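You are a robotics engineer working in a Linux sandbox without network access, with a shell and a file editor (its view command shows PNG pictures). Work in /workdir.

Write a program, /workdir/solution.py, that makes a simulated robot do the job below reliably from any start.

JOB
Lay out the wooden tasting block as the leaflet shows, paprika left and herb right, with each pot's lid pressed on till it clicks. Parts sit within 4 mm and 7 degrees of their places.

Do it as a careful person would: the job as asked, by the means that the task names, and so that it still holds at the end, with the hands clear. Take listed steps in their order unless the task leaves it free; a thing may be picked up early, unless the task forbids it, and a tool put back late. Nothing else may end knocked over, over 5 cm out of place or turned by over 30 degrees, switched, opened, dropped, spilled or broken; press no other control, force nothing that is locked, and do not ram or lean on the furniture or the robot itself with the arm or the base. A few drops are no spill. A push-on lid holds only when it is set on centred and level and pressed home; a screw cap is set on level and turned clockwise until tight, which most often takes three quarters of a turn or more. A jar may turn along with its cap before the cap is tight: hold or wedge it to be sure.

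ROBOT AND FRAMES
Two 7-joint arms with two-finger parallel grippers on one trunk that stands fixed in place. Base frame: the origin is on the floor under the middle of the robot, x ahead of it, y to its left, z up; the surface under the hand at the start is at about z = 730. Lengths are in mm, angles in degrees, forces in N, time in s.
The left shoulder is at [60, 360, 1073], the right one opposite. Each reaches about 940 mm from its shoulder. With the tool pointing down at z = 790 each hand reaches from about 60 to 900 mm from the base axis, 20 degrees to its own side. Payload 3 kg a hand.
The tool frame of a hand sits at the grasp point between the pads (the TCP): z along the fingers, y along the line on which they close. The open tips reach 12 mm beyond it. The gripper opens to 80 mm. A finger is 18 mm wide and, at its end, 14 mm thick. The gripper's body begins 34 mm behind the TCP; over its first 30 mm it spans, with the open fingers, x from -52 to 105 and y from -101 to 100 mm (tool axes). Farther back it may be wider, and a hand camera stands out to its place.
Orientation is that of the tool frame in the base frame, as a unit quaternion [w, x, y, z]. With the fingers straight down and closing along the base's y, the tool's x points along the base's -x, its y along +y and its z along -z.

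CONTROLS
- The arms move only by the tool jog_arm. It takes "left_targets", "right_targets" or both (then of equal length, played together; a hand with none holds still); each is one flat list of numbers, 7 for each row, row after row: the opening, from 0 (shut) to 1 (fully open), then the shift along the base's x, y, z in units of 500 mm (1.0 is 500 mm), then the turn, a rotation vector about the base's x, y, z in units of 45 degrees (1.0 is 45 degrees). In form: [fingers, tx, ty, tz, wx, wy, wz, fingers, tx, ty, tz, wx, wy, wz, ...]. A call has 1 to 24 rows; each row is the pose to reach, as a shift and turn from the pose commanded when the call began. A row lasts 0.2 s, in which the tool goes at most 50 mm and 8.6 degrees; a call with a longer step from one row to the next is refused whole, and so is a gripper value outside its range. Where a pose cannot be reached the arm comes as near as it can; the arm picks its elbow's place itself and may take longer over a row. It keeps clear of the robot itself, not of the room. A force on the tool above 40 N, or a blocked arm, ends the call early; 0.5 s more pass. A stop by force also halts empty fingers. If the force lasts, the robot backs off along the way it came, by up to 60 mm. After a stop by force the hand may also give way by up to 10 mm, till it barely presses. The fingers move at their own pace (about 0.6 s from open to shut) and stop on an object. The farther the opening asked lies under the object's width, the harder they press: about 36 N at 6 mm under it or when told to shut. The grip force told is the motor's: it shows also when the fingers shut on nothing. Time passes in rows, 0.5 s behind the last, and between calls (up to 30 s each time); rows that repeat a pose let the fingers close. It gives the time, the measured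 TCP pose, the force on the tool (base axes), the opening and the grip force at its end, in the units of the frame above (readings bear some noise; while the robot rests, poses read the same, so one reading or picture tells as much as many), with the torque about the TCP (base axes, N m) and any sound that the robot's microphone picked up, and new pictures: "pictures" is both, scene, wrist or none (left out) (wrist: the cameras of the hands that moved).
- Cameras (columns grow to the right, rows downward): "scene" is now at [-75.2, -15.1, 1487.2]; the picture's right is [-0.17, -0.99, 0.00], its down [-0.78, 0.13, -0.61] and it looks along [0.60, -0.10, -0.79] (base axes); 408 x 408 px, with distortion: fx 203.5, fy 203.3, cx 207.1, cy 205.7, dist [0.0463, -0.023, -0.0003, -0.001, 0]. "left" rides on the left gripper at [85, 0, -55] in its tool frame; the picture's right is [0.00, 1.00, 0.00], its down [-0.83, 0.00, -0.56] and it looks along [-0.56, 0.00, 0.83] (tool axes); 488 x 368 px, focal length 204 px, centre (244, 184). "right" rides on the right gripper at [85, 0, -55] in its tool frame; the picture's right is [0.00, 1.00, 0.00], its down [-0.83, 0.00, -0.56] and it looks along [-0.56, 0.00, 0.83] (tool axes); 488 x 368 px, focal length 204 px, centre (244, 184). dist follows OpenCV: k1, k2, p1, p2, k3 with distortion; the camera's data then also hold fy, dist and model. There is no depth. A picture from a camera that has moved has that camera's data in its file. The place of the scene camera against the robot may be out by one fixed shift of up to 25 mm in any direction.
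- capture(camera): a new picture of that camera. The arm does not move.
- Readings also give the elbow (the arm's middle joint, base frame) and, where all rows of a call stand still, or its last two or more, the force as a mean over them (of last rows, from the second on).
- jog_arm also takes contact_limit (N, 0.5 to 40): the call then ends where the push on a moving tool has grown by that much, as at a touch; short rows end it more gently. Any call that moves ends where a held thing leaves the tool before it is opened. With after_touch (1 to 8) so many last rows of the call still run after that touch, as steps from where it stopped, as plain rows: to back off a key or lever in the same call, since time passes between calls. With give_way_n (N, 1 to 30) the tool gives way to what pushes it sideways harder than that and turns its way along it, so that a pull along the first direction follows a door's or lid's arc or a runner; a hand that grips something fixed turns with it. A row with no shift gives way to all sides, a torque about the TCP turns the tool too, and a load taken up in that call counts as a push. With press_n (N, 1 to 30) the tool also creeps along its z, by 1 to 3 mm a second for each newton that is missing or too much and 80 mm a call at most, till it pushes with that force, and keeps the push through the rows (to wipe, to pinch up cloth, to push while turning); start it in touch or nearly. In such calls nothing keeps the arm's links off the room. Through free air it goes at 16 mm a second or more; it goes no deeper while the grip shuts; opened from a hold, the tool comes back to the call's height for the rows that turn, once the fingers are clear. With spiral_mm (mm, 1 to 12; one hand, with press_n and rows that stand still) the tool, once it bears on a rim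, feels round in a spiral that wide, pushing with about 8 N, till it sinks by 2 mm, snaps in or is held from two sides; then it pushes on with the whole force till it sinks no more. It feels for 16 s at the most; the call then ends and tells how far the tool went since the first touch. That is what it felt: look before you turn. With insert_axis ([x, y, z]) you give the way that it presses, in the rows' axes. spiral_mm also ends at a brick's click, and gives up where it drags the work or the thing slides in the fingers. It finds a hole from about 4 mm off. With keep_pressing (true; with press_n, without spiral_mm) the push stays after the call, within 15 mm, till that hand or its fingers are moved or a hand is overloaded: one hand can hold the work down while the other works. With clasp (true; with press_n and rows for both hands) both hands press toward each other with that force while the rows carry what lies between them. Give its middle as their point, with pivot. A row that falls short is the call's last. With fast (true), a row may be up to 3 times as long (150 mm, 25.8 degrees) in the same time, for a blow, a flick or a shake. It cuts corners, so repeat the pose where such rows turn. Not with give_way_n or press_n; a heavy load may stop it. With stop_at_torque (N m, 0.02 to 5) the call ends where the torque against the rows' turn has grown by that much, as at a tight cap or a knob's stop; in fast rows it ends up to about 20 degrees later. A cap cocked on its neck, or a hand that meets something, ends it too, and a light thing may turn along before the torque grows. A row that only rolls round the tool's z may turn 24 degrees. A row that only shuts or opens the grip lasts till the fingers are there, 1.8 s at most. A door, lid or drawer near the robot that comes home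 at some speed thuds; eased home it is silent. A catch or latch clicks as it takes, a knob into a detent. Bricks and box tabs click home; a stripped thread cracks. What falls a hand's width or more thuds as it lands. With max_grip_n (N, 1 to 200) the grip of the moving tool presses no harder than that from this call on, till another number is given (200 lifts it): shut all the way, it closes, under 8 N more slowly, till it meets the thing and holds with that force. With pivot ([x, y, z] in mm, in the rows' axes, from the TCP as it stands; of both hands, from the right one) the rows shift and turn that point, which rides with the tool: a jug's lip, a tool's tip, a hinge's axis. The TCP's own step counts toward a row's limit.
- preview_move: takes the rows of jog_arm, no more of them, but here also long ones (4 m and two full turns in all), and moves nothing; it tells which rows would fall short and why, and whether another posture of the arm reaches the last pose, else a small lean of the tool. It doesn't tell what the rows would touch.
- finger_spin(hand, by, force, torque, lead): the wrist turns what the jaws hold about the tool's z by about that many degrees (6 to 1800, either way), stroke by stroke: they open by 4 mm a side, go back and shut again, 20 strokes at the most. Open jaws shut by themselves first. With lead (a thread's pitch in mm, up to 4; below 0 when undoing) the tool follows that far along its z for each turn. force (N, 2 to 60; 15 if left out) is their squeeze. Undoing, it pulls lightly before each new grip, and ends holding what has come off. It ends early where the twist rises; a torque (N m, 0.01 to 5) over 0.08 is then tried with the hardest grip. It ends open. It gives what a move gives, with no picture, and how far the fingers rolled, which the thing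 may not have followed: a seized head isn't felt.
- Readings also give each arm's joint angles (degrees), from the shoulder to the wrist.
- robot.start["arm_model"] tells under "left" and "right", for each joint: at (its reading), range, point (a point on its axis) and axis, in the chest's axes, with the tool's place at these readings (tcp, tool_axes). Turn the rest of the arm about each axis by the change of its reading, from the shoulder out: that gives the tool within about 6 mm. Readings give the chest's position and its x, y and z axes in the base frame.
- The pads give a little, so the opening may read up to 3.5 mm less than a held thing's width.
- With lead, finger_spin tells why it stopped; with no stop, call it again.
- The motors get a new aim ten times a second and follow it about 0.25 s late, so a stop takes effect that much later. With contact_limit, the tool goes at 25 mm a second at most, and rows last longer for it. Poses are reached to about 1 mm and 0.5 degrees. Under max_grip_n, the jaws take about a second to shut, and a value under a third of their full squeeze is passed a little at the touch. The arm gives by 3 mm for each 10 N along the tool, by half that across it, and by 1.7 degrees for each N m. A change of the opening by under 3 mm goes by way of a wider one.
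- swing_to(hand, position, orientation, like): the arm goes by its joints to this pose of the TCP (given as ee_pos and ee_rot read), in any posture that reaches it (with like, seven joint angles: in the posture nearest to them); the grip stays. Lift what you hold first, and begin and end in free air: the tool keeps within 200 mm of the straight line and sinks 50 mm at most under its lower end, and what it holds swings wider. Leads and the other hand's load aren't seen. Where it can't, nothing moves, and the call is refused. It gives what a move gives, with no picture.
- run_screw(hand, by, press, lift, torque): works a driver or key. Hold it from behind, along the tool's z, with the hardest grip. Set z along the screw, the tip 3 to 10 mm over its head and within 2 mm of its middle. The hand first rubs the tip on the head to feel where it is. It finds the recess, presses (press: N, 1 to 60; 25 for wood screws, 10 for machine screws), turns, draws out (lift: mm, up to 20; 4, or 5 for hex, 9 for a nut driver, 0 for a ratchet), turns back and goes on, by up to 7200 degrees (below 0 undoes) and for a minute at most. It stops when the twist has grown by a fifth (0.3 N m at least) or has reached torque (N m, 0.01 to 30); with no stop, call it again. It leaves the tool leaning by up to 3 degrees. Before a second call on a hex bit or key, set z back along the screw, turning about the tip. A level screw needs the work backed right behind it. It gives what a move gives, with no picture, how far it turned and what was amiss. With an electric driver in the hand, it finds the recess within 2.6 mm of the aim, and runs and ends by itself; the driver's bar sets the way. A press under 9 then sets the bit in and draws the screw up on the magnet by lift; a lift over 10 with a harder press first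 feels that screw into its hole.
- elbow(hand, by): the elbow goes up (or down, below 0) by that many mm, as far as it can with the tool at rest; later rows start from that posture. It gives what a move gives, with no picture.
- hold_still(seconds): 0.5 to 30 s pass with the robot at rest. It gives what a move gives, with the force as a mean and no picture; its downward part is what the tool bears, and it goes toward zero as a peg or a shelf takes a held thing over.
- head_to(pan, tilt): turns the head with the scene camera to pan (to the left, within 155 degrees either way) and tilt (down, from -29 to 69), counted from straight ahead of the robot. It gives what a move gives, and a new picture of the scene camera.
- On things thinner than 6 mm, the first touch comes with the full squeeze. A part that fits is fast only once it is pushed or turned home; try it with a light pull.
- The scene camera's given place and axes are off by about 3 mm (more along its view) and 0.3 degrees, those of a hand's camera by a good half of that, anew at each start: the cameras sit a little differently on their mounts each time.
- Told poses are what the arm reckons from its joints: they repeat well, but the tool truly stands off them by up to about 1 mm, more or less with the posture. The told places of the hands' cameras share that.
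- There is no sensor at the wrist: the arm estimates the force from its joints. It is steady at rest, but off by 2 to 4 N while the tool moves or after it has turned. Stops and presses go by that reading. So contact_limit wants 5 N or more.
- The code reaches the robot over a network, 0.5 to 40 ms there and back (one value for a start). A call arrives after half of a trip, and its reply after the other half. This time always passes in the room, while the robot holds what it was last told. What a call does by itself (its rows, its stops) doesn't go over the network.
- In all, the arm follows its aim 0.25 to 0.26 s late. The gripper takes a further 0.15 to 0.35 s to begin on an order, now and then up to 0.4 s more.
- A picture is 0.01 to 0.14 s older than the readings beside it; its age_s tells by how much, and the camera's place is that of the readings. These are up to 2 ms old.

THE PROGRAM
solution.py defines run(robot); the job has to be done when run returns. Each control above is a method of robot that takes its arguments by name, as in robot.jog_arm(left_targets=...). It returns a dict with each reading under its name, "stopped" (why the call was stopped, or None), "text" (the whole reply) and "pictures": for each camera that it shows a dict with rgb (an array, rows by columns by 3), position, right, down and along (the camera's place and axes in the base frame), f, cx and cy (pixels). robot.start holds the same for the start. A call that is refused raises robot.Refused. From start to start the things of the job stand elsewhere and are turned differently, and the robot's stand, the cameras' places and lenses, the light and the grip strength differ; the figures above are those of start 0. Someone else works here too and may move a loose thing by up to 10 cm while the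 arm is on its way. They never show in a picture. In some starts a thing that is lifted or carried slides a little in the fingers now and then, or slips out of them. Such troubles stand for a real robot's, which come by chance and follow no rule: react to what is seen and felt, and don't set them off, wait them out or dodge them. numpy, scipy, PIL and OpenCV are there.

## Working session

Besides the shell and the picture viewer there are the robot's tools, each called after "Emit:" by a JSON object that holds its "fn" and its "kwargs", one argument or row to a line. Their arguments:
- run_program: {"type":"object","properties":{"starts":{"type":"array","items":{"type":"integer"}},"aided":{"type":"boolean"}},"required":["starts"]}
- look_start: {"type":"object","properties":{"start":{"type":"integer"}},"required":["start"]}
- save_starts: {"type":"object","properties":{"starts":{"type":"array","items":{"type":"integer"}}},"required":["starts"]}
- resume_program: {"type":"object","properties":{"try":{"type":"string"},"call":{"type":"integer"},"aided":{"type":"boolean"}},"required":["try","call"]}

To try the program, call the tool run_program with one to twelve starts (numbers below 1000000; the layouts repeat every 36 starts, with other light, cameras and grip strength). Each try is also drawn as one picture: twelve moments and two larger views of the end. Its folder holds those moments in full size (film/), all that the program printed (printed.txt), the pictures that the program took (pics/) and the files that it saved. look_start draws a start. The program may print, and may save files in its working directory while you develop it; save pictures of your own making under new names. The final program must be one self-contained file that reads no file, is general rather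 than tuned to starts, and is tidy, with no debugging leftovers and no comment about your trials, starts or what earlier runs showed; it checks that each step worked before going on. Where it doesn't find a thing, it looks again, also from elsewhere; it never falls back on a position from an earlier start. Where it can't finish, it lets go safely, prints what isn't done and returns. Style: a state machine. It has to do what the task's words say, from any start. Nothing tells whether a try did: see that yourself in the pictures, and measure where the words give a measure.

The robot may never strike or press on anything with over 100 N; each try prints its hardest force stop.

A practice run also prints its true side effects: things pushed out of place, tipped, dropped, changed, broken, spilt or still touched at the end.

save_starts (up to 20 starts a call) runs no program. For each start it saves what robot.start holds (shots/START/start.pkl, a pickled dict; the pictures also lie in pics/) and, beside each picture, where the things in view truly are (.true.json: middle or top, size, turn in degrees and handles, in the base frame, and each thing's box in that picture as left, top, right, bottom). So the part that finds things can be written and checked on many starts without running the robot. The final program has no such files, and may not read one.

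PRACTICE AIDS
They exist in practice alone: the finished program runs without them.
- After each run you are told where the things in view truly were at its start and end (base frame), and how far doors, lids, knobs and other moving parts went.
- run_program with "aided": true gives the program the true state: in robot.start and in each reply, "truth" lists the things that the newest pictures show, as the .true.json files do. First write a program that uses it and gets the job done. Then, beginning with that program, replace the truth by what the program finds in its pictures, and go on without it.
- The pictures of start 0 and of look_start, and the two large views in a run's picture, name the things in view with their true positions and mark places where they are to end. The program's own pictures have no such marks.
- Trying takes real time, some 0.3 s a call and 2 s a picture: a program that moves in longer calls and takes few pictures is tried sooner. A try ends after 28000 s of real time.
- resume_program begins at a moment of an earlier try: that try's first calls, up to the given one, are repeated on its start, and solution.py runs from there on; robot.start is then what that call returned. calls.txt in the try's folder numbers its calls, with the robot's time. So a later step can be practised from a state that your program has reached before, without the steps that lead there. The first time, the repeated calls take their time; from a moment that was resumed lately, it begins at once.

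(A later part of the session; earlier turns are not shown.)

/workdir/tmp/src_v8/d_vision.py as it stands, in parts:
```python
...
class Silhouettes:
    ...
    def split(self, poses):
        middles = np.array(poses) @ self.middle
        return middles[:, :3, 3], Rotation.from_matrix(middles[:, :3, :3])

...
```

Emit:
{"fn": "run_program", "kwargs": {
  "starts": [318,319,320,321,322,323,324,325,326,327,328,329],
  "aided": false
}}

```text
start 318: the program ran to its end; ended at 702 s after 480 calls; force stops 0; side effects: none; picture: runs/047_start318/film.png
truly, at the start (base frame, mm): tasting block middle [705.0, -90.0, 752.0], turned -172.0 degrees; paprika cracker middle [675.0, -293.0, 777.0], turned -90.0 degrees; paprika cracker middle [675.0, 179.0, 777.0], turned -90.0 degrees; paprika cracker middle [675.0, -349.0, 777.0], turned -90.0 degrees; paprika dip pot middle [880.0, 54.0, 759.0], turned 177.0 degrees; tasting spoon middle [657.0, 73.0, 785.0], turned -90.0 degrees; paprika sign middle [693.0, -394.0, 776.0], turned -90.0 degrees; herb cracker middle [675.0, 207.0, 777.0], turned -90.0 degrees; herb cracker middle [675.0, -321.0, 777.0], turned -90.0 degrees; herb cracker middle [675.0, 151.0, 777.0], turned -90.0 degrees; herb dip pot middle [829.0, -372.0, 759.0], turned -13.0 degrees; tasting spoon middle [657.0, -427.0, 785.0], turned -90.0 degrees; herb sign middle [693.0, 106.0, 776.0], turned -90.0 degrees; orange pot lid middle [785.0, -450.0, 746.0], turned 81.0 degrees; green pot lid middle [895.0, 212.0, 746.0], turned 66.0 degrees; slotted holder middle [675.0, 140.0, 750.0], turned -90.0 degrees
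truly, at the end (base frame, mm): tasting block middle [705.0, -90.0, 752.0], turned -172.0 degrees; paprika cracker middle [731.0, -122.0, 779.0], turned -172.0 degrees; paprika cracker middle [782.0, -115.0, 779.0], turned -172.0 degrees; paprika cracker middle [757.0, -117.0, 779.0], turned -172.0 degrees; paprika dip pot middle [744.0, -45.0, 765.0], turned 17.0 degrees; tasting spoon middle [803.0, -37.0, 787.0], turned -173.0 degrees; paprika sign middle [816.0, -109.0, 778.0], turned -172.0 degrees; herb cracker middle [663.0, -129.0, 779.0], turned -172.0 degrees; herb cracker middle [687.0, -127.0, 779.0], turned -172.0 degrees; herb cracker middle [637.0, -133.0, 779.0], turned -172.0 degrees; herb dip pot middle [654.0, -57.0, 765.0], turned 90.0 degrees; tasting spoon middle [596.0, -65.0, 787.0], turned -173.0 degrees; herb sign middle [602.0, -138.0, 778.0], turned -172.0 degrees; orange pot lid middle [744.0, -45.0, 783.0], turned 158.0 degrees; green pot lid middle [654.0, -57.0, 783.0], turned 41.0 degrees; slotted holder middle [675.0, -360.0, 750.0], turned -90.0 degrees
Done: every part is in its place, and both lids clicked.

start 319: the program ran to its end; ended at 576 s after 418 calls; force stops 0; side effects: none; picture: runs/047_start319/film.png
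truly, at the start (base frame, mm): tasting block middle [645.0, -122.0, 752.0], turned -154.0 degrees; paprika cracker middle [666.0, -300.0, 777.0], turned -90.0 degrees; paprika cracker middle [667.0, 172.0, 777.0], turned -90.0 degrees; paprika cracker middle [665.0, -356.0, 777.0], turned -90.0 degrees; paprika dip pot middle [826.0, 83.0, 759.0], turned -94.0 degrees; tasting spoon middle [649.0, 66.0, 785.0], turned -90.0 degrees; paprika sign middle [683.0, -401.0, 776.0], turned -90.0 degrees; herb cracker middle [667.0, 200.0, 777.0], turned -90.0 degrees; herb cracker middle [666.0, -328.0, 777.0], turned -90.0 degrees; herb cracker middle [667.0, 144.0, 777.0], turned -90.0 degrees; herb dip pot middle [868.0, -324.0, 759.0], turned 127.0 degrees; tasting spoon middle [647.0, -434.0, 785.0], turned -90.0 degrees; herb sign middle [685.0, 99.0, 776.0], turned -90.0 degrees; orange pot lid middle [748.0, -367.0, 746.0], turned 6.0 degrees; green pot lid middle [850.0, 183.0, 746.0], turned -10.0 degrees; slotted holder middle [667.0, 133.0, 750.0], turned -90.0 degrees
truly, at the end (base frame, mm): tasting block middle [645.0, -122.0, 752.0], turned -154.0 degrees; paprika cracker middle [680.0, -142.0, 779.0], turned -154.0 degrees; paprika cracker middle [727.0, -119.0, 779.0], turned -153.0 degrees; paprika cracker middle [704.0, -132.0, 779.0], turned -153.0 degrees; paprika dip pot middle [668.0, -67.0, 765.0], turned -138.0 degrees; tasting spoon middle [721.0, -42.0, 787.0], turned -153.0 degrees; paprika sign middle [757.0, -105.0, 778.0], turned -153.0 degrees; herb cracker middle [641.0, -162.0, 779.0], turned -153.0 degrees; herb cracker middle [594.0, -186.0, 779.0], turned -154.0 degrees; herb cracker middle [618.0, -174.0, 779.0], turned -154.0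 degrees; herb dip pot middle [588.0, -108.0, 765.0], turned 60.0 degrees; tasting spoon middle [535.0, -134.0, 787.0], turned -154.0 degrees; herb sign middle [564.0, -201.0, 778.0], turned -153.0 degrees; orange pot lid middle [668.0, -67.0, 783.0], turned 108.0 degrees; green pot lid middle [588.0, -108.0, 783.0], turned -39.0 degrees; slotted holder middle [665.0, -367.0, 750.0], turned -90.0 degrees
Done: every part is in its place, and both lids clicked.

start 320: the program ran to its end; ended at 607 s after 423 calls; force stops 0; side effects: none; picture: runs/047_start320/film.png
truly, at the start (base frame, mm): tasting block middle [658.0, -169.0, 752.0], turned -177.0 degrees; paprika cracker middle [612.0, -353.0, 777.0], turned -91.0 degrees; paprika cracker middle [619.0, 119.0, 777.0], turned -91.0 degrees; paprika cracker middle [611.0, -409.0, 777.0], turned -91.0 degrees; paprika dip pot middle [799.0, -37.0, 759.0], turned 168.0 degrees; tasting spoon middle [599.0, 13.0, 785.0], turned -91.0 degrees; paprika sign middle [629.0, -455.0, 776.0], turned -91.0 degrees; herb cracker middle [619.0, 147.0, 777.0], turned -91.0 degrees; herb cracker middle [612.0, -381.0, 777.0], turned -91.0 degrees; herb cracker middle [618.0, 91.0, 777.0], turned -91.0 degrees; herb dip pot middle [802.0, -453.0, 759.0], turned 85.0 degrees; tasting spoon middle [592.0, -487.0, 785.0], turned -91.0 degrees; herb sign middle [636.0, 45.0, 776.0], turned -91.0 degrees; orange pot lid middle [767.0, -520.0, 746.0], turned -84.0 degrees; green pot lid middle [760.0, 43.0, 746.0], turned -104.0 degrees; slotted holder middle [618.0, 80.0, 750.0], turned -91.0 degrees
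truly, at the end (base frame, mm): tasting block middle [658.0, -169.0, 752.0], turned -177.0 degrees; paprika cracker middle [681.0, -204.0, 779.0], turned -177.0 degrees; paprika cracker middle [733.0, -201.0, 779.0], turned -177.0 degrees; paprika cracker middle [707.0, -202.0, 779.0], turned -177.0 degrees; paprika dip pot middle [701.0, -128.0, 765.0], turned -151.0 degrees; tasting spoon middle [759.0, -126.0, 787.0], turned -177.0 degrees; paprika sign middle [767.0, -199.0, 778.0], turned -177.0 degrees; herb cracker middle [637.0, -205.0, 779.0], turned -177.0 degrees; herb cracker middle [611.0, -207.0, 779.0], turned -177.0 degrees; herb cracker middle [586.0, -208.0, 779.0], turned -177.0 degrees; herb dip pot middle [611.0, -134.0, 765.0], turned -172.0 degrees; tasting spoon middle [552.0, -137.0, 787.0], turned -177.0 degrees; herb sign middle [551.0, -210.0, 778.0], turned -177.0 degrees; orange pot lid middle [701.0, -128.0, 783.0], turned -6.0 degrees; green pot lid middle [611.0, -134.0, 783.0], turned -152.0 degrees; slotted holder middle [611.0, -420.0, 750.0], turned -91.0 degrees
GRASP: the fingers did not close on the paprika pot
Done: every part is in its place, and both lids clicked.

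start 321: the program ran to its end; ended at 710 s after 464 calls; force stops 0; side effects: none; picture: runs/047_start321/film.png
truly, at the start (base frame, mm): tasting block middle [734.0, -213.0, 752.0], turned 44.0 degrees; paprika cracker middle [675.0, -393.0, 777.0], turned -90.0 degrees; paprika cracker middle [675.0, 79.0, 777.0], turned -90.0 degrees; paprika cracker middle [675.0, -449.0, 777.0], turned -90.0 degrees; paprika dip pot middle [836.0, -15.0, 759.0], turned -63.0 degrees; tasting spoon middle [657.0, -27.0, 785.0], turned -90.0 degrees; paprika sign middle [693.0, -494.0, 776.0], turned -90.0 degrees; herb cracker middle [675.0, 107.0, 777.0], turned -90.0 degrees; herb cracker middle [675.0, -421.0, 777.0], turned -90.0 degrees; herb cracker middle [675.0, 51.0, 777.0], turned -90.0 degrees; herb dip pot middle [779.0, -404.0, 759.0], turned 28.0 degrees; tasting spoon middle [657.0, -527.0, 785.0], turned -90.0 degrees; herb sign middle [693.0, 6.0, 776.0], turned -90.0 degrees; orange pot lid middle [885.0, -492.0, 746.0], turned 153.0 degrees; green pot lid middle [833.0, 119.0, 746.0], turned 60.0 degrees; slotted holder middle [675.0, 40.0, 750.0], turned -90.0 degrees
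truly, at the end (base frame, mm): tasting block middle [734.0, -213.0, 752.0], turned 44.0 degrees; paprika cracker middle [693.0, -203.0, 779.0], turned 44.0 degrees; paprika cracker middle [655.0, -239.0, 779.0], turned 44.0 degrees; paprika cracker middle [674.0, -221.0, 779.0], turned 44.0 degrees; paprika dip pot middle [727.0, -272.0, 765.0], turned 56.0 degrees; tasting spoon middle [835.0, -169.0, 787.0], turned 44.0 degrees; paprika sign middle [631.0, -263.0, 778.0], turned 44.0 degrees; herb cracker middle [724.0, -172.0, 779.0], turned 44.0 degrees; herb cracker middle [743.0, -154.0, 779.0], turned 44.0 degrees; herb cracker middle [762.0, -136.0, 779.0], turned 44.0 degrees; herb dip pot middle [792.0, -209.0, 765.0], turned -4.0 degrees; tasting spoon middle [686.0, -313.0, 787.0], turned 44.0 degrees; orange pot lid middle [727.0, -272.0, 783.0], turned -101.0 degrees; green pot lid middle [792.0, -209.0, 783.0], turned 113.0 degrees; slotted holder middle [675.0, -460.0, 750.0], turned -90.0 degrees; red cloth middle [740.0, -714.0, 735.0], its own corners [[875.0, -643.0, 731.0], [868.0, -789.0, 731.0], [617.0, -814.0, 731.0], [610.0, -678.0, 731.0]], 56% lying open
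CARRY: the left arm was stopped: stopped (left hand): the held thing left the tool; the commanded pose is now the measured one
Done: every part is in its place, and both lids clicked.

start 322: the program ran to its end; ended at 663 s after 457 calls; force stops 0; side effects: none; picture: runs/047_start322/film.png
truly, at the start (base frame, mm): tasting block middle [656.0, -119.0, 752.0], turned -36.0 degrees; paprika cracker middle [675.0, -293.0, 777.0], turned -90.0 degrees; paprika cracker middle [675.0, 179.0, 777.0], turned -90.0 degrees; paprika cracker middle [675.0, -349.0, 777.0], turned -90.0 degrees; paprika dip pot middle [876.0, -4.0, 759.0], turned -62.0 degrees; tasting spoon middle [657.0, 73.0, 785.0], turned -90.0 degrees; paprika sign middle [693.0, -394.0, 776.0], turned -90.0 degrees; herb cracker middle [675.0, 207.0, 777.0], turned -90.0 degrees; herb cracker middle [675.0, -321.0, 777.0], turned -90.0 degrees; herb cracker middle [675.0, 151.0, 777.0], turned -90.0 degrees; herb dip pot middle [850.0, -210.0, 759.0], turned -156.0 degrees; tasting spoon middle [657.0, -427.0, 785.0], turned -90.0 degrees; herb sign middle [693.0, 106.0, 776.0], turned -90.0 degrees; orange pot lid middle [765.0, -306.0, 746.0], turned -38.0 degrees; green pot lid middle [794.0, 119.0, 746.0], turned 79.0 degrees; slotted holder middle [675.0, -360.0, 750.0], turned -90.0 degrees
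truly, at the end (base frame, mm): tasting block middle [656.0, -119.0, 752.0], turned -36.0 degrees; paprika cracker middle [659.0, -78.0, 779.0], turned -36.0 degrees; paprika cracker middle [617.0, -48.0, 779.0], turned -36.0 degrees; paprika cracker middle [639.0, -62.0, 779.0], turned -36.0 degrees; paprika dip pot middle [599.0, -123.0, 765.0], turned 104.0 degrees; tasting spoon middle [549.0, -88.0, 787.0], turned -36.0 degrees; paprika sign middle [591.0, -27.0, 778.0], turned -36.0 degrees; herb cracker middle [695.0, -105.0, 779.0], turned -36.0 degrees; herb cracker middle [716.0, -119.0, 779.0], turned -36.0 degrees; herb cracker middle [737.0, -135.0, 779.0], turned -36.0 degrees; herb dip pot middle [671.0, -177.0, 765.0], turned 86.0 degrees; tasting spoon middle [718.0, -211.0, 787.0], turned -36.0 degrees; herb sign middle [765.0, -155.0, 778.0], turned -36.0 degrees; orange pot lid middle [599.0, -123.0, 783.0], turned -4.0 degrees; green pot lid middle [671.0, -177.0, 783.0], turned 101.0 degrees; slotted holder middle [675.0, -360.0, 750.0], turned -90.0 degrees
Done: every part is in its place, and both lids clicked.

start 323: the program ran to its end; ended at 701 s after 515 calls; force stops 0; side effects: none; picture: runs/047_start323/film.png
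truly, at the start (base frame, mm): tasting block middle [486.0, -46.0, 752.0], turned -175.0 degrees; paprika cracker middle [540.0, -277.0, 777.0], turned -93.0 degrees; paprika cracker middle [566.0, 195.0, 777.0], turned -93.0 degrees; paprika cracker middle [537.0, -333.0, 777.0], turned -93.0 degrees; paprika dip pot middle [692.0, 66.0, 759.0], turned -114.0 degrees; tasting spoon middle [542.0, 90.0, 785.0], turned -93.0 degrees; paprika sign middle [553.0, -379.0, 776.0], turned -93.0 degrees; herb cracker middle [568.0, 223.0, 777.0], turned -93.0 degrees; herb cracker middle [539.0, -305.0, 777.0], turned -93.0 degrees; herb cracker middle [565.0, 167.0, 777.0], turned -93.0 degrees; herb dip pot middle [732.0, -245.0, 759.0], turned 6.0 degrees; tasting spoon middle [515.0, -409.0, 785.0], turned -93.0 degrees; herb sign middle [580.0, 121.0, 776.0], turned -93.0 degrees; orange pot lid middle [743.0, -332.0, 746.0], turned 5.0 degrees; green pot lid middle [667.0, 161.0, 746.0], turned 146.0 degrees; slotted holder middle [537.0, -344.0, 750.0], turned -93.0 degrees
truly, at the end (base frame, mm): tasting block middle [486.0, -46.0, 752.0], turned -175.0 degrees; paprika cracker middle [564.0, -74.0, 779.0], turned -175.0 degrees; paprika cracker middle [512.0, -78.0, 779.0], turned -175.0 degrees; paprika cracker middle [537.0, -76.0, 779.0], turned -175.0 degrees; tasting spoon middle [586.0, 1.0, 787.0], turned -175.0 degrees; paprika sign middle [596.0, -71.0, 778.0], turned -175.0 degrees; herb cracker middle [467.0, -82.0, 779.0], turned -175.0 degrees; herb cracker middle [441.0, -85.0, 779.0], turned -175.0 degrees; herb cracker middle [415.0, -87.0, 779.0], turned -175.0 degrees; orange pot lid middle [528.0, -5.0, 783.0], turned 85.0 degrees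; green pot lid middle [437.0, -13.0, 783.0], turned 105.0 degrees; slotted holder middle [537.0, -344.0, 750.0], turned -93.0 degrees; red cloth middle [639.0, -614.0, 735.0], its own corners [[774.0, -544.0, 731.0], [767.0, -689.0, 731.0], [517.0, -715.0, 731.0], [509.0, -578.0, 731.0]], 56% lying open; cream cloth middle [657.0, 400.0, 739.0], its own corners [[534.0, 305.0, 731.0], [541.0, 456.0, 731.0], [779.0, 500.0, 731.0], [778.0, 340.0, 731.0]], 43% lying open; slotted holder middle [564.0, 156.0, 750.0], turned -93.0 degrees
Done: every part is in its place, and both lids clicked.

start 324: the program ran to its end; ended at 576 s after 405 calls; force stops 0; side effects: none; picture: runs/047_start324/film.png
truly, at the start (base frame, mm): tasting block middle [630.0, -197.0, 752.0], turned -143.0 degrees; paprika cracker middle [625.0, -393.0, 777.0], turned -90.0 degrees; paprika cracker middle [625.0, 79.0, 777.0], turned -90.0 degrees; paprika cracker middle [625.0, -449.0, 777.0], turned -90.0 degrees; paprika dip pot middle [833.0, -109.0, 759.0], turned 61.0 degrees; tasting spoon middle [607.0, -27.0, 785.0], turned -90.0 degrees; paprika sign middle [643.0, -494.0, 776.0], turned -90.0 degrees; herb cracker middle [625.0, 107.0, 777.0], turned -90.0 degrees; herb cracker middle [625.0, -421.0, 777.0], turned -90.0 degrees; herb cracker middle [625.0, 51.0, 777.0], turned -90.0 degrees; herb dip pot middle [759.0, -515.0, 759.0], turned -117.0 degrees; tasting spoon middle [607.0, -527.0, 785.0], turned -90.0 degrees; herb sign middle [643.0, 6.0, 776.0], turned -90.0 degrees; orange pot lid middle [837.0, -534.0, 746.0], turned -167.0 degrees; green pot lid middle [778.0, 41.0, 746.0], turned 125.0 degrees; slotted holder middle [625.0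, 40.0, 750.0], turned -90.0 degrees
truly, at the end (base frame, mm): tasting block middle [630.0, -197.0, 752.0], turned -143.0 degrees; paprika cracker middle [666.0, -212.0, 780.0], turned -143.0 degrees; paprika cracker middle [710.0, -179.0, 779.0], turned -144.0 degrees; paprika cracker middle [689.0, -195.0, 779.0], turned -143.0 degrees; paprika dip pot middle [643.0, -139.0, 765.0], turned 34.0 degrees; tasting spoon middle [691.0, -104.0, 787.0], turned -143.0 degrees; paprika sign middle [737.0, -160.0, 778.0], turned -143.0 degrees; herb cracker middle [633.0, -237.0, 779.0], turned -143.0 degrees; herb cracker middle [612.0, -253.0, 779.0], turned -143.0 degrees; herb cracker middle [591.0, -268.0, 779.0], turned -143.0 degrees; herb dip pot middle [572.0, -193.0, 765.0], turned 20.0 degrees; tasting spoon middle [524.0, -229.0, 787.0], turned -143.0 degrees; herb sign middle [564.0, -290.0, 778.0], turned -143.0 degrees; orange pot lid middle [643.0, -139.0, 783.0], turned 166.0 degrees; green pot lid middle [572.0, -193.0, 783.0], turned 103.0 degrees; slotted holder middle [625.0, -460.0, 750.0], turned -90.0 degrees
Done: every part is in its place, and both lids clicked.

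start 325: the program ran to its end; ended at 592 s after 416 calls; force stops 0; side effects: none; picture: runs/047_start325/film.png
truly, at the start (base frame, mm): tasting block middle [628.0, -119.0, 752.0], turned -37.0 degrees; paprika cracker middle [675.0, -293.0, 777.0], turned -90.0 degrees; paprika cracker middle [675.0, 179.0, 777.0], turned -90.0 degrees; paprika cracker middle [675.0, -349.0, 777.0], turned -90.0 degrees; paprika dip pot middle [878.0, 118.0, 759.0], turned -97.0 degrees; tasting spoon middle [657.0, 73.0, 785.0], turned -90.0 degrees; paprika sign middle [693.0, -394.0, 776.0], turned -90.0 degrees; herb cracker middle [675.0, 207.0, 777.0], turned -90.0 degrees; herb cracker middle [675.0, -321.0, 777.0], turned -90.0 degrees; herb cracker middle [675.0, 151.0, 777.0], turned -90.0 degrees; herb dip pot middle [877.0, -288.0, 759.0], turned -136.0 degrees; tasting spoon middle [657.0, -427.0, 785.0], turned -90.0 degrees; herb sign middle [693.0, 106.0, 776.0], turned -90.0 degrees; orange pot lid middle [796.0, -426.0, 746.0], turned 14.0 degrees; green pot lid middle [820.0, 243.0, 746.0], turned 132.0 degrees; slotted holder middle [675.0, 140.0, 750.0], turned -90.0 degrees
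truly, at the end (base frame, mm): tasting block middle [628.0, -119.0, 752.0], turned -37.0 degrees; paprika cracker middle [632.0, -78.0, 779.0], turned -37.0 degrees; paprika cracker middle [590.0, -45.0, 779.0], turned -37.0 degrees; paprika cracker middle [611.0, -62.0, 779.0], turned -37.0 degrees; paprika dip pot middle [569.0, -123.0, 765.0], turned -79.0 degrees; tasting spoon middle [522.0, -87.0, 787.0], turned -37.0 degrees; paprika sign middle [563.0, -26.0, 778.0], turned -37.0 degrees; herb cracker middle [667.0, -104.0, 779.0], turned -37.0 degrees; herb cracker middle [688.0, -120.0, 779.0], turned -37.0 degrees; herb cracker middle [708.0, -136.0, 779.0], turned -37.0 degrees; herb dip pot middle [641.0, -177.0, 765.0], turned -92.0 degrees; tasting spoon middle [688.0, -212.0, 787.0], turned -37.0 degrees; herb sign middle [735.0, -156.0, 778.0], turned -37.0 degrees; orange pot lid middle [569.0, -123.0, 783.0], turned 59.0 degrees; green pot lid middle [641.0, -177.0, 783.0], turned 38.0 degrees; slotted holder middle [675.0, -360.0, 750.0], turned -90.0 degrees
Done: every part is in its place, and both lids clicked.

start 326: the program ran to its end; ended at 601 s after 426 calls; force stops 0; side effects: none; picture: runs/047_start326/film.png
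truly, at the start (base frame, mm): tasting block middle [705.0, -110.0, 752.0], turned -90.0 degrees; paprika cracker middle [675.0, -293.0, 777.0], turned -90.0 degrees; paprika cracker middle [675.0, 179.0, 777.0], turned -90.0 degrees; paprika cracker middle [675.0, -349.0, 777.0], turned -90.0 degrees; paprika dip pot middle [861.0, 53.0, 759.0], turned 28.0 degrees; tasting spoon middle [657.0, 73.0, 785.0], turned -90.0 degrees; paprika sign middle [693.0, -394.0, 776.0], turned -90.0 degrees; herb cracker middle [675.0, 207.0, 777.0], turned -90.0 degrees; herb cracker middle [675.0, -321.0, 777.0], turned -90.0 degrees; herb cracker middle [675.0, 151.0, 777.0], turned -90.0 degrees; herb dip pot middle [798.0, -292.0, 759.0], turned 47.0 degrees; tasting spoon middle [657.0, -427.0, 785.0], turned -90.0 degrees; herb sign middle [693.0, 106.0, 776.0], turned -90.0 degrees; orange pot lid middle [868.0, -347.0, 746.0], turned 90.0 degrees; green pot lid middle [779.0, 199.0, 746.0], turned 50.0 degrees; slotted holder middle [675.0, -360.0, 750.0], turned -90.0 degrees
truly, at the end (base frame, mm): tasting block middle [705.0, -110.0, 752.0], turned -90.0 degrees; paprika cracker middle [740.0, -88.0, 779.0], turned -90.0 degrees; paprika cracker middle [740.0, -36.0, 779.0], turned -90.0 degrees; paprika cracker middle [739.0, -63.0, 779.0], turned -90.0 degrees; paprika dip pot middle [667.0, -65.0, 765.0], turned -1.0 degrees; tasting spoon middle [666.0, -7.0, 787.0], turned -90.0 degrees; paprika sign middle [740.0, -3.0, 778.0], turned -90.0 degrees; herb cracker middle [739.0, -185.0, 779.0], turned -90.0 degrees; herb cracker middle [740.0, -133.0, 779.0], turned -90.0 degrees; herb cracker middle [740.0, -158.0, 779.0], turned -90.0 degrees; herb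 dip pot middle [668.0, -154.0, 765.0], turned -120.0 degrees; tasting spoon middle [667.0, -215.0, 787.0], turned -90.0 degrees; herb sign middle [740.0, -219.0, 778.0], turned -90.0 degrees; orange pot lid middle [667.0, -65.0, 783.0], turned 115.0 degrees; green pot lid middle [668.0, -154.0, 783.0], turned 52.0 degrees; slotted holder middle [675.0, -360.0, 750.0], turned -90.0 degrees
Done: every part is in its place, and both lids clicked.

start 327: the program ran to its end; ended at 565 s after 408 calls; force stops 0; side effects: none; picture: runs/047_start327/film.png
truly, at the start (base frame, mm): tasting block middle [562.0, -146.0, 752.0], turned 17.0 degrees; paprika cracker middle [565.0, -329.0, 777.0], turned -90.0 degrees; paprika cracker middle [569.0, 143.0, 777.0], turned -90.0 degrees; paprika cracker middle [565.0, -385.0, 777.0], turned -90.0 degrees; paprika dip pot middle [743.0, 38.0, 759.0], turned -103.0 degrees; tasting spoon middle [550.0, 37.0, 785.0], turned -90.0 degrees; paprika sign middle [583.0, -430.0, 776.0], turned -90.0 degrees; herb cracker middle [569.0, 171.0, 777.0], turned -90.0 degrees; herb cracker middle [565.0, -357.0, 777.0], turned -90.0 degrees; herb cracker middle [569.0, 115.0, 777.0], turned -90.0 degrees; herb dip pot middle [662.0, -328.0, 759.0], turned -117.0 degrees; tasting spoon middle [546.0, -462.0, 785.0], turned -90.0 degrees; herb sign middle [586.0, 70.0, 776.0], turned -90.0 degrees; orange pot lid middle [776.0, -461.0, 746.0], turned -165.0 degrees; green pot lid middle [769.0, 158.0, 746.0], turned 97.0 degrees; slotted holder middle [565.0, -396.0, 750.0], turned -90.0 degrees
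truly, at the end (base frame, mm): tasting block middle [562.0, -146.0, 752.0], turned 17.0 degrees; paprika cracker middle [531.0, -120.0, 779.0], turned 17.0 degrees; paprika cracker middle [482.0, -136.0, 779.0], turned 17.0 degrees; paprika cracker middle [506.0, -127.0, 779.0], turned 17.0 degrees; paprika dip pot middle [530.0, -197.0, 765.0], turned -143.0 degrees; tasting spoon middle [474.0, -213.0, 787.0], turned 17.0 degrees; paprika sign middle [448.0, -145.0, 778.0], turned 17.0 degrees; herb cracker middle [573.0, -107.0, 779.0], turned 17.0 degrees; herb cracker middle [597.0, -99.0, 779.0], turned 17.0 degrees; herb cracker middle [623.0, -91.0, 779.0], turned 17.0 degrees; herb dip pot middle [617.0, -169.0, 765.0], turned -176.0 degrees; tasting spoon middle [673.0, -151.0, 787.0], turned 17.0 degrees; orange pot lid middle [530.0, -197.0, 783.0], turned -77.0 degrees; green pot lid middle [617.0, -169.0, 783.0], turned 54.0 degrees; slotted holder middle [565.0, -396.0, 750.0], turned -90.0 degrees; red cloth middle [640.0, -664.0, 735.0], its own corners [[775.0, -593.0, 731.0], [768.0, -739.0, 731.0], [517.0, -764.0, 731.0], [510.0, -628.0, 731.0]], 56% lying open
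Done: every part is in its place, and both lids clicked.

start 328: the program ran to its end; ended at 542 s after 400 calls; force stops 0; side effects: none; picture: runs/047_start328/film.png
truly, at the start (base frame, mm): tasting block middle [655.0, -210.0, 752.0], turned -90.0 degrees; paprika cracker middle [625.0, -393.0, 777.0], turned -90.0 degrees; paprika cracker middle [625.0, 79.0, 777.0], turned -90.0 degrees; paprika cracker middle [625.0, -449.0, 777.0], turned -90.0 degrees; paprika dip pot middle [765.0, -34.0, 759.0], turned -134.0 degrees; tasting spoon middle [607.0, -27.0, 785.0], turned -90.0 degrees; paprika sign middle [643.0, -494.0, 776.0], turned -90.0 degrees; herb cracker middle [625.0, 107.0, 777.0], turned -90.0 degrees; herb cracker middle [625.0, -421.0, 777.0], turned -90.0 degrees; herb cracker middle [625.0, 51.0, 777.0], turned -90.0 degrees; herb dip pot middle [788.0, -294.0, 759.0], turned -127.0 degrees; tasting spoon middle [607.0, -527.0, 785.0], turned -90.0 degrees; herb sign middle [643.0, 6.0, 776.0], turned -90.0 degrees; orange pot lid middle [762.0, -474.0, 746.0], turned 152.0 degrees; green pot lid middle [794.0, 71.0, 746.0], turned 104.0 degrees; slotted holder middle [625.0, 40.0, 750.0], turned -90.0 degrees
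truly, at the end (base frame, mm): tasting block middle [655.0, -210.0, 752.0], turned -90.0 degrees; paprika cracker middle [690.0, -188.0, 779.0], turned -90.0 degrees; paprika cracker middle [690.0, -138.0, 780.0], turned -90.0 degrees; paprika cracker middle [690.0, -162.0, 779.0], turned -90.0 degrees; paprika dip pot middle [618.0, -165.0, 765.0], turned 25.0 degrees; tasting spoon middle [617.0, -106.0, 787.0], turned -90.0 degrees; paprika sign middle [691.0, -103.0, 778.0], turned -90.0 degrees; herb cracker middle [690.0, -233.0, 779.0], turned -90.0 degrees; herb cracker middle [691.0, -258.0, 779.0], turned -90.0 degrees; herb cracker middle [690.0, -284.0, 779.0], turned -90.0 degrees; herb dip pot middle [618.0, -256.0, 765.0], turned -137.0 degrees; tasting spoon middle [617.0, -314.0, 787.0], turned -90.0 degrees; herb sign middle [691.0, -318.0, 778.0], turned -90.0 degrees; orange pot lid middle [618.0, -165.0, 783.0], turned 165.0 degrees; green pot lid middle [618.0, -256.0, 783.0], turned 107.0 degrees; slotted holder middle [625.0, -460.0, 750.0], turned -90.0 degrees
Done: every part is in its place, and both lids clicked.

start 329: the program ran to its end; ended at 673 s after 477 calls; force stops 0; side effects: none; picture: runs/047_start329/film.png
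truly, at the start (base frame, mm): tasting block middle [646.0, -105.0, 752.0], turned -6.0 degrees; paprika cracker middle [645.0, -311.0, 777.0], turned -93.0 degrees; paprika cracker middle [669.0, 161.0, 777.0], turned -93.0 degrees; paprika cracker middle [642.0, -367.0, 777.0], turned -93.0 degrees; paprika dip pot middle [823.0, 35.0, 759.0], turned 125.0 degrees; tasting spoon middle [645.0, 56.0, 785.0], turned -93.0 degrees; paprika sign middle [658.0, -412.0, 776.0], turned -93.0 degrees; herb cracker middle [670.0, 189.0, 777.0], turned -93.0 degrees; herb cracker middle [644.0, -339.0, 777.0], turned -93.0 degrees; herb cracker middle [667.0, 133.0, 777.0], turned -93.0 degrees; herb dip pot middle [821.0, -301.0, 759.0], turned 107.0 degrees; tasting spoon middle [620.0, -444.0, 785.0], turned -93.0 degrees; herb sign middle [683.0, 87.0, 776.0], turned -93.0 degrees; orange pot lid middle [830.0, -438.0, 746.0], turned 132.0 degrees; green pot lid middle [854.0, 122.0, 746.0], turned -23.0 degrees; slotted holder middle [667.0, 122.0, 750.0], turned -93.0 degrees
truly, at the end (base frame, mm): tasting block middle [646.0, -105.0, 752.0], turned -6.0 degrees; paprika cracker middle [628.0, -68.0, 779.0], turned -6.0 degrees; paprika cracker middle [577.0, -62.0, 779.0], turned -6.0 degrees; paprika cracker middle [602.0, -64.0, 779.0], turned -6.0 degrees; paprika dip pot middle [598.0, -138.0, 765.0], turned -135.0 degrees; tasting spoon middle [745.0, -155.0, 787.0], turned -7.0 degrees; paprika sign middle [542.0, -59.0, 778.0], turned -7.0 degrees; herb cracker middle [673.0, -72.0, 779.0], turned -6.0 degrees; herb cracker middle [697.0, -76.0, 779.0], turned -6.0 degrees; herb cracker middle [723.0, -78.0, 779.0], turned -6.0 degrees; herb dip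 pot middle [686.0, -149.0, 765.0], turned 16.0 degrees; tasting spoon middle [538.0, -132.0, 787.0], turned -7.0 degrees; herb sign middle [757.0, -83.0, 778.0], turned -7.0 degrees; orange pot lid middle [598.0, -138.0, 783.0], turned -154.0 degrees; green pot lid middle [686.0, -149.0, 783.0], turned -2.0 degrees; slotted holder middle [642.0, -377.0, 750.0], turned -93.0 degrees
Done: every part is in its place, and both lids clicked.
```

```bash
cd /workdir; ls runs/047_start321 runs/047_start321/film; cat runs/047_start321/printed.txt; cat tmp/lastv.py; cat tmp/endv.py | head -30
```

```text
runs/047_start321:
calls.txt
film
film.png
pics
printed.txt
solution.py

runs/047_start321/film:
00_0s.png
01_23s.png
02_59s.png
03_92s.png
04_134s.png
05_170s.png
06_240s.png
07_298s.png
08_411s.png
09_508s.png
10_659s.png
11_710s.png
CARRY: the left arm was stopped: stopped (left hand): the held thing left the tool; the commanded pose is now the measured one
Done: every part is in its place, and both lids clicked.
import sys,glob,re
from PIL import Image, ImageDraw
run=sys.argv[1]; starts=sys.argv[2].split(','); n=int(sys.argv[3])
W=Image.new('RGB',(488*n,368*len(starts)))
for i,s in enumerate(starts):
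    fs=sorted(glob.glob(f'runs/{run}_start{s}/pics/*.png'),key=lambda f:int(re.findall(r'/(\d+)_[a-z]+\.png',f)[0]))
    fs=[f for f in fs if 'scene' not in f][-n:]
    for j,f in enumerate(fs):
        im=Image.open(f).convert('RGB').rotate(180)
        ImageDraw.Draw(im).text((4,4),s+' '+f.split('/')[-1],fill=(255,255,0))
        W.paste(im,(488*j,368*i))
W.save('tmp/lastv.png')
from rv import *
ims=[]
for s in sys.argv[1:]:
    P=load(s)[-2]; im=np.ascontiguousarray(P['rgb'][::-1,::-1]); P=load(s)[-1]; im2=np.ascontiguousarray(P['rgb'][::-1,::-1])
    for x in (im,im2): cv2.putText(x,f"{s} {P['tag']}",(5,15),0,0.5,(255,255,0),1); ims.append(cv2.resize(x,None,fx=.75,fy=.75,interpolation=cv2.INTER_AREA))
save(ims,4)
```

```bash
cd /workdir; python3 tmp/lastv.py 047 321,323,327 4
```

```text
(no output)
```

View /workdir/tmp/lastv.png

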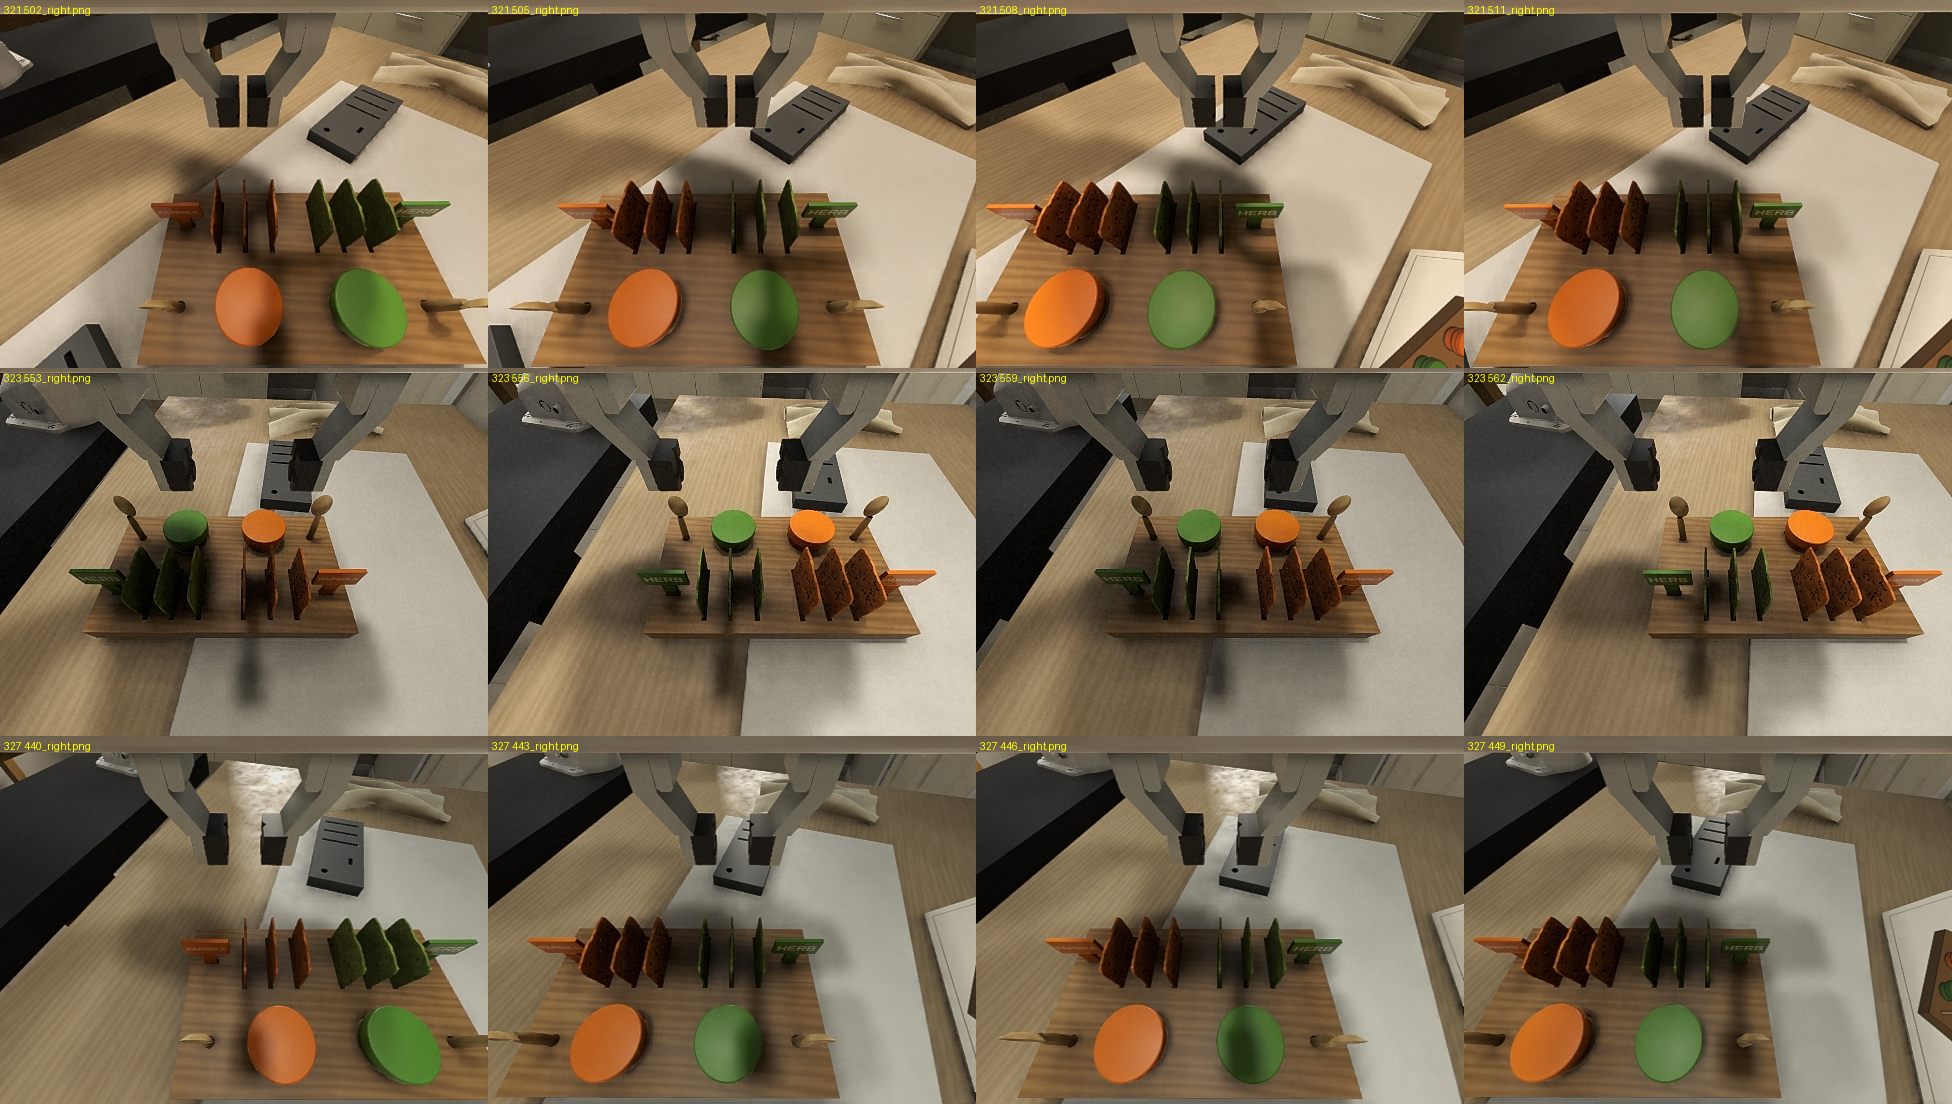

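```bash
cd /workdir; cat > tmp/chk47.py <<'EOF'
import numpy as np
# start: block x,y,turn ; parts kind:x,y,turn (as reported at the end of batch 047)
D={
318:"705 -90 -172|pc 731 -122 -172|pc 782 -115 -172|pc 757 -117 -172|pp 744 -45|sp 803 -37 -173|ps 816 -109 -172|hc 663 -129 -172|hc 687 -127 -172|hc 637 -133 -172|hp 654 -57|sp 596 -65 -173|hs 602 -138 -172|pl 744 -45|hl 654 -57",
319:"645 -122 -154|pc 680 -142 -154|pc 727 -119 -153|pc 704 -132 -153|pp 668 -67|sp 721 -42 -153|ps 757 -105 -153|hc 641 -162 -153|hc 594 -186 -154|hc 618 -174 -154|hp 588 -108|sp 535 -134 -154|hs 564 -201 -153|pl 668 -67|hl 588 -108",
320:"658 -169 -177|pc 681 -204 -177|pc 733 -201 -177|pc 707 -202 -177|pp 701 -128|sp 759 -126 -177|ps 767 -199 -177|hc 637 -205 -177|hc 611 -207 -177|hc 586 -208 -177|hp 611 -134|sp 552 -137 -177|hs 551 -210 -177|pl 701 -128|hl 611 -134",
321:"734 -213 44|pc 693 -203 44|pc 655 -239 44|pc 674 -221 44|pp 727 -272|sp 835 -169 44|ps 631 -263 44|hc 724 -172 44|hc 743 -154 44|hc 762 -136 44|hp 792 -209|sp 686 -313 44|pl 727 -272|hl 792 -209",
322:"656 -119 -36|pc 659 -78 -36|pc 617 -48 -36|pc 639 -62 -36|pp 599 -123|sp 549 -88 -36|ps 591 -27 -36|hc 695 -105 -36|hc 716 -119 -36|hc 737 -135 -36|hp 671 -177|sp 718 -211 -36|hs 765 -155 -36|pl 599 -123|hl 671 -177",
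323:"486 -46 -175|pc 564 -74 -175|pc 512 -78 -175|pc 537 -76 -175|sp 586 1 -175|ps 596 -71 -175|hc 467 -82 -175|hc 441 -85 -175|hc 415 -87 -175|pl 528 -5|hl 437 -13",
324:"630 -197 -143|pc 666 -212 -143|pc 710 -179 -144|pc 689 -195 -143|pp 643 -139|sp 691 -104 -143|ps 737 -160 -143|hc 633 -237 -143|hc 612 -253 -143|hc 591 -268 -143|hp 572 -193|sp 524 -229 -143|hs 564 -290 -143|pl 643 -139|hl 572 -193",
325:"628 -119 -37|pc 632 -78 -37|pc 590 -45 -37|pc 611 -62 -37|pp 569 -123|sp 522 -87 -37|ps 563 -26 -37|hc 667 -104 -37|hc 688 -120 -37|hc 708 -136 -37|hp 641 -177|sp 688 -212 -37|hs 735 -156 -37|pl 569 -123|hl 641 -177",
326:"705 -110 -90|pc 740 -88 -90|pc 740 -36 -90|pc 739 -63 -90|pp 667 -65|sp 666 -7 -90|ps 740 -3 -90|hc 739 -185 -90|hc 740 -133 -90|hc 740 -158 -90|hp 668 -154|sp 667 -215 -90|hs 740 -219 -90|pl 667 -65|hl 668 -154",
327:"562 -146 17|pc 531 -120 17|pc 482 -136 17|pc 506 -127 17|pp 530 -197|sp 474 -213 17|ps 448 -145 17|hc 573 -107 17|hc 597 -99 17|hc 623 -91 17|hp 617 -169|sp 673 -151 17|pl 530 -197|hl 617 -169",
328:"655 -210 -90|pc 690 -188 -90|pc 690 -138 -90|pc 690 -162 -90|pp 618 -165|sp 617 -106 -90|ps 691 -103 -90|hc 690 -233 -90|hc 691 -258 -90|hc 690 -284 -90|hp 618 -256|sp 617 -314 -90|hs 691 -318 -90|pl 618 -165|hl 618 -256",
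329:"646 -105 -6|pc 628 -68 -6|pc 577 -62 -6|pc 602 -64 -6|pp 598 -138|sp 745 -155 -7|ps 542 -59 -6|hc 673 -72 -6|hc 697 -76 -6|hc 723 -78 -6|hp 686 -149|sp 538 -132 -7|hs 757 -83 -6|pl 598 -138|hl 686 -149"}
G={'pc':[(-22,35),(-48,35),(-74,35)],'hc':[(22,35),(48,35),(74,35)],'ps':[(-108,35)],'hs':[(108,35)],'pp':[(-45,-38)],'hp':[(45,-38)],'pl':[(-45,-38)],'hl':[(45,-38)],'sp':[(-104,-38),(104,-38)]}
for s,t in D.items():
    b,*P=t.split('|'); x,y,a=map(float,b.split()); c,n=np.cos(np.radians(a)),np.sin(np.radians(a)); left={(k,g) for k in G for g in G[k]}; e=[];da=[]
    for p in P:
        k,*v=p.split(); v=list(map(float,v)); u=np.array([[c,n],[-n,c]])@[v[0]-x,v[1]-y]
        g=min(G[k],key=lambda g:np.linalg.norm(u-g)); left.remove((k,g)); e.append(np.linalg.norm(u-g))
        if len(v)>2: da.append(abs(v[2]-a))
    print(s,'max off %.1f mm, %.0f deg'%(max(e),max(da)),'unlisted:',sorted(left))
EOF
python3 tmp/chk47.py
```

```text
318 max off 2.4 mm, 1 deg unlisted: []
319 max off 2.0 mm, 1 deg unlisted: []
320 max off 1.4 mm, 0 deg unlisted: []
321 max off 1.6 mm, 0 deg unlisted: [('hs', (108, 35))]
322 max off 1.8 mm, 0 deg unlisted: []
323 max off 1.4 mm, 0 deg unlisted: [('hp', (45, -38)), ('hs', (108, 35)), ('pp', (-45, -38)), ('sp', (104, -38))]
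324 max off 2.6 mm, 1 deg unlisted: []
325 max off 1.5 mm, 0 deg unlisted: []
326 max off 1.4 mm, 0 deg unlisted: []
327 max off 2.1 mm, 0 deg unlisted: [('hs', (108, 35))]
328 max off 2.0 mm, 0 deg unlisted: []
329 max off 1.7 mm, 1 deg unlisted: []
```

```bash
cd /workdir; head -5 runs/047_start320/calls.txt | cut -c1-250; for s in 318 319 320 321 322 323 324 325 326 327 328 329; do echo $s $(grep -c -i thud runs/047_start$s/calls.txt) $(grep -c -i "left the tool" runs/047_start$s/calls.txt) $(grep -c capture runs/047_start$s/calls.txt) $(grep -c press_n runs/047_start$s/calls.txt); done; cmp solution.py runs/047_start329/solution.py && cmp solution.py tmp/final_v3.py && echo same
```

```text
1 1.3 s jog_arm
2 3.5 s swing_to
3 6.8 s swing_to
4 9.1 s swing_to
5 10.0 s swing_to
318 0 0 102 0
319 0 0 88 0
320 0 0 93 0
321 0 0 96 0
322 0 0 98 0
323 0 0 106 0
324 0 0 88 0
325 0 0 88 0
326 0 0 91 0
327 0 0 88 0
328 0 0 88 0
329 0 0 102 0
same
```

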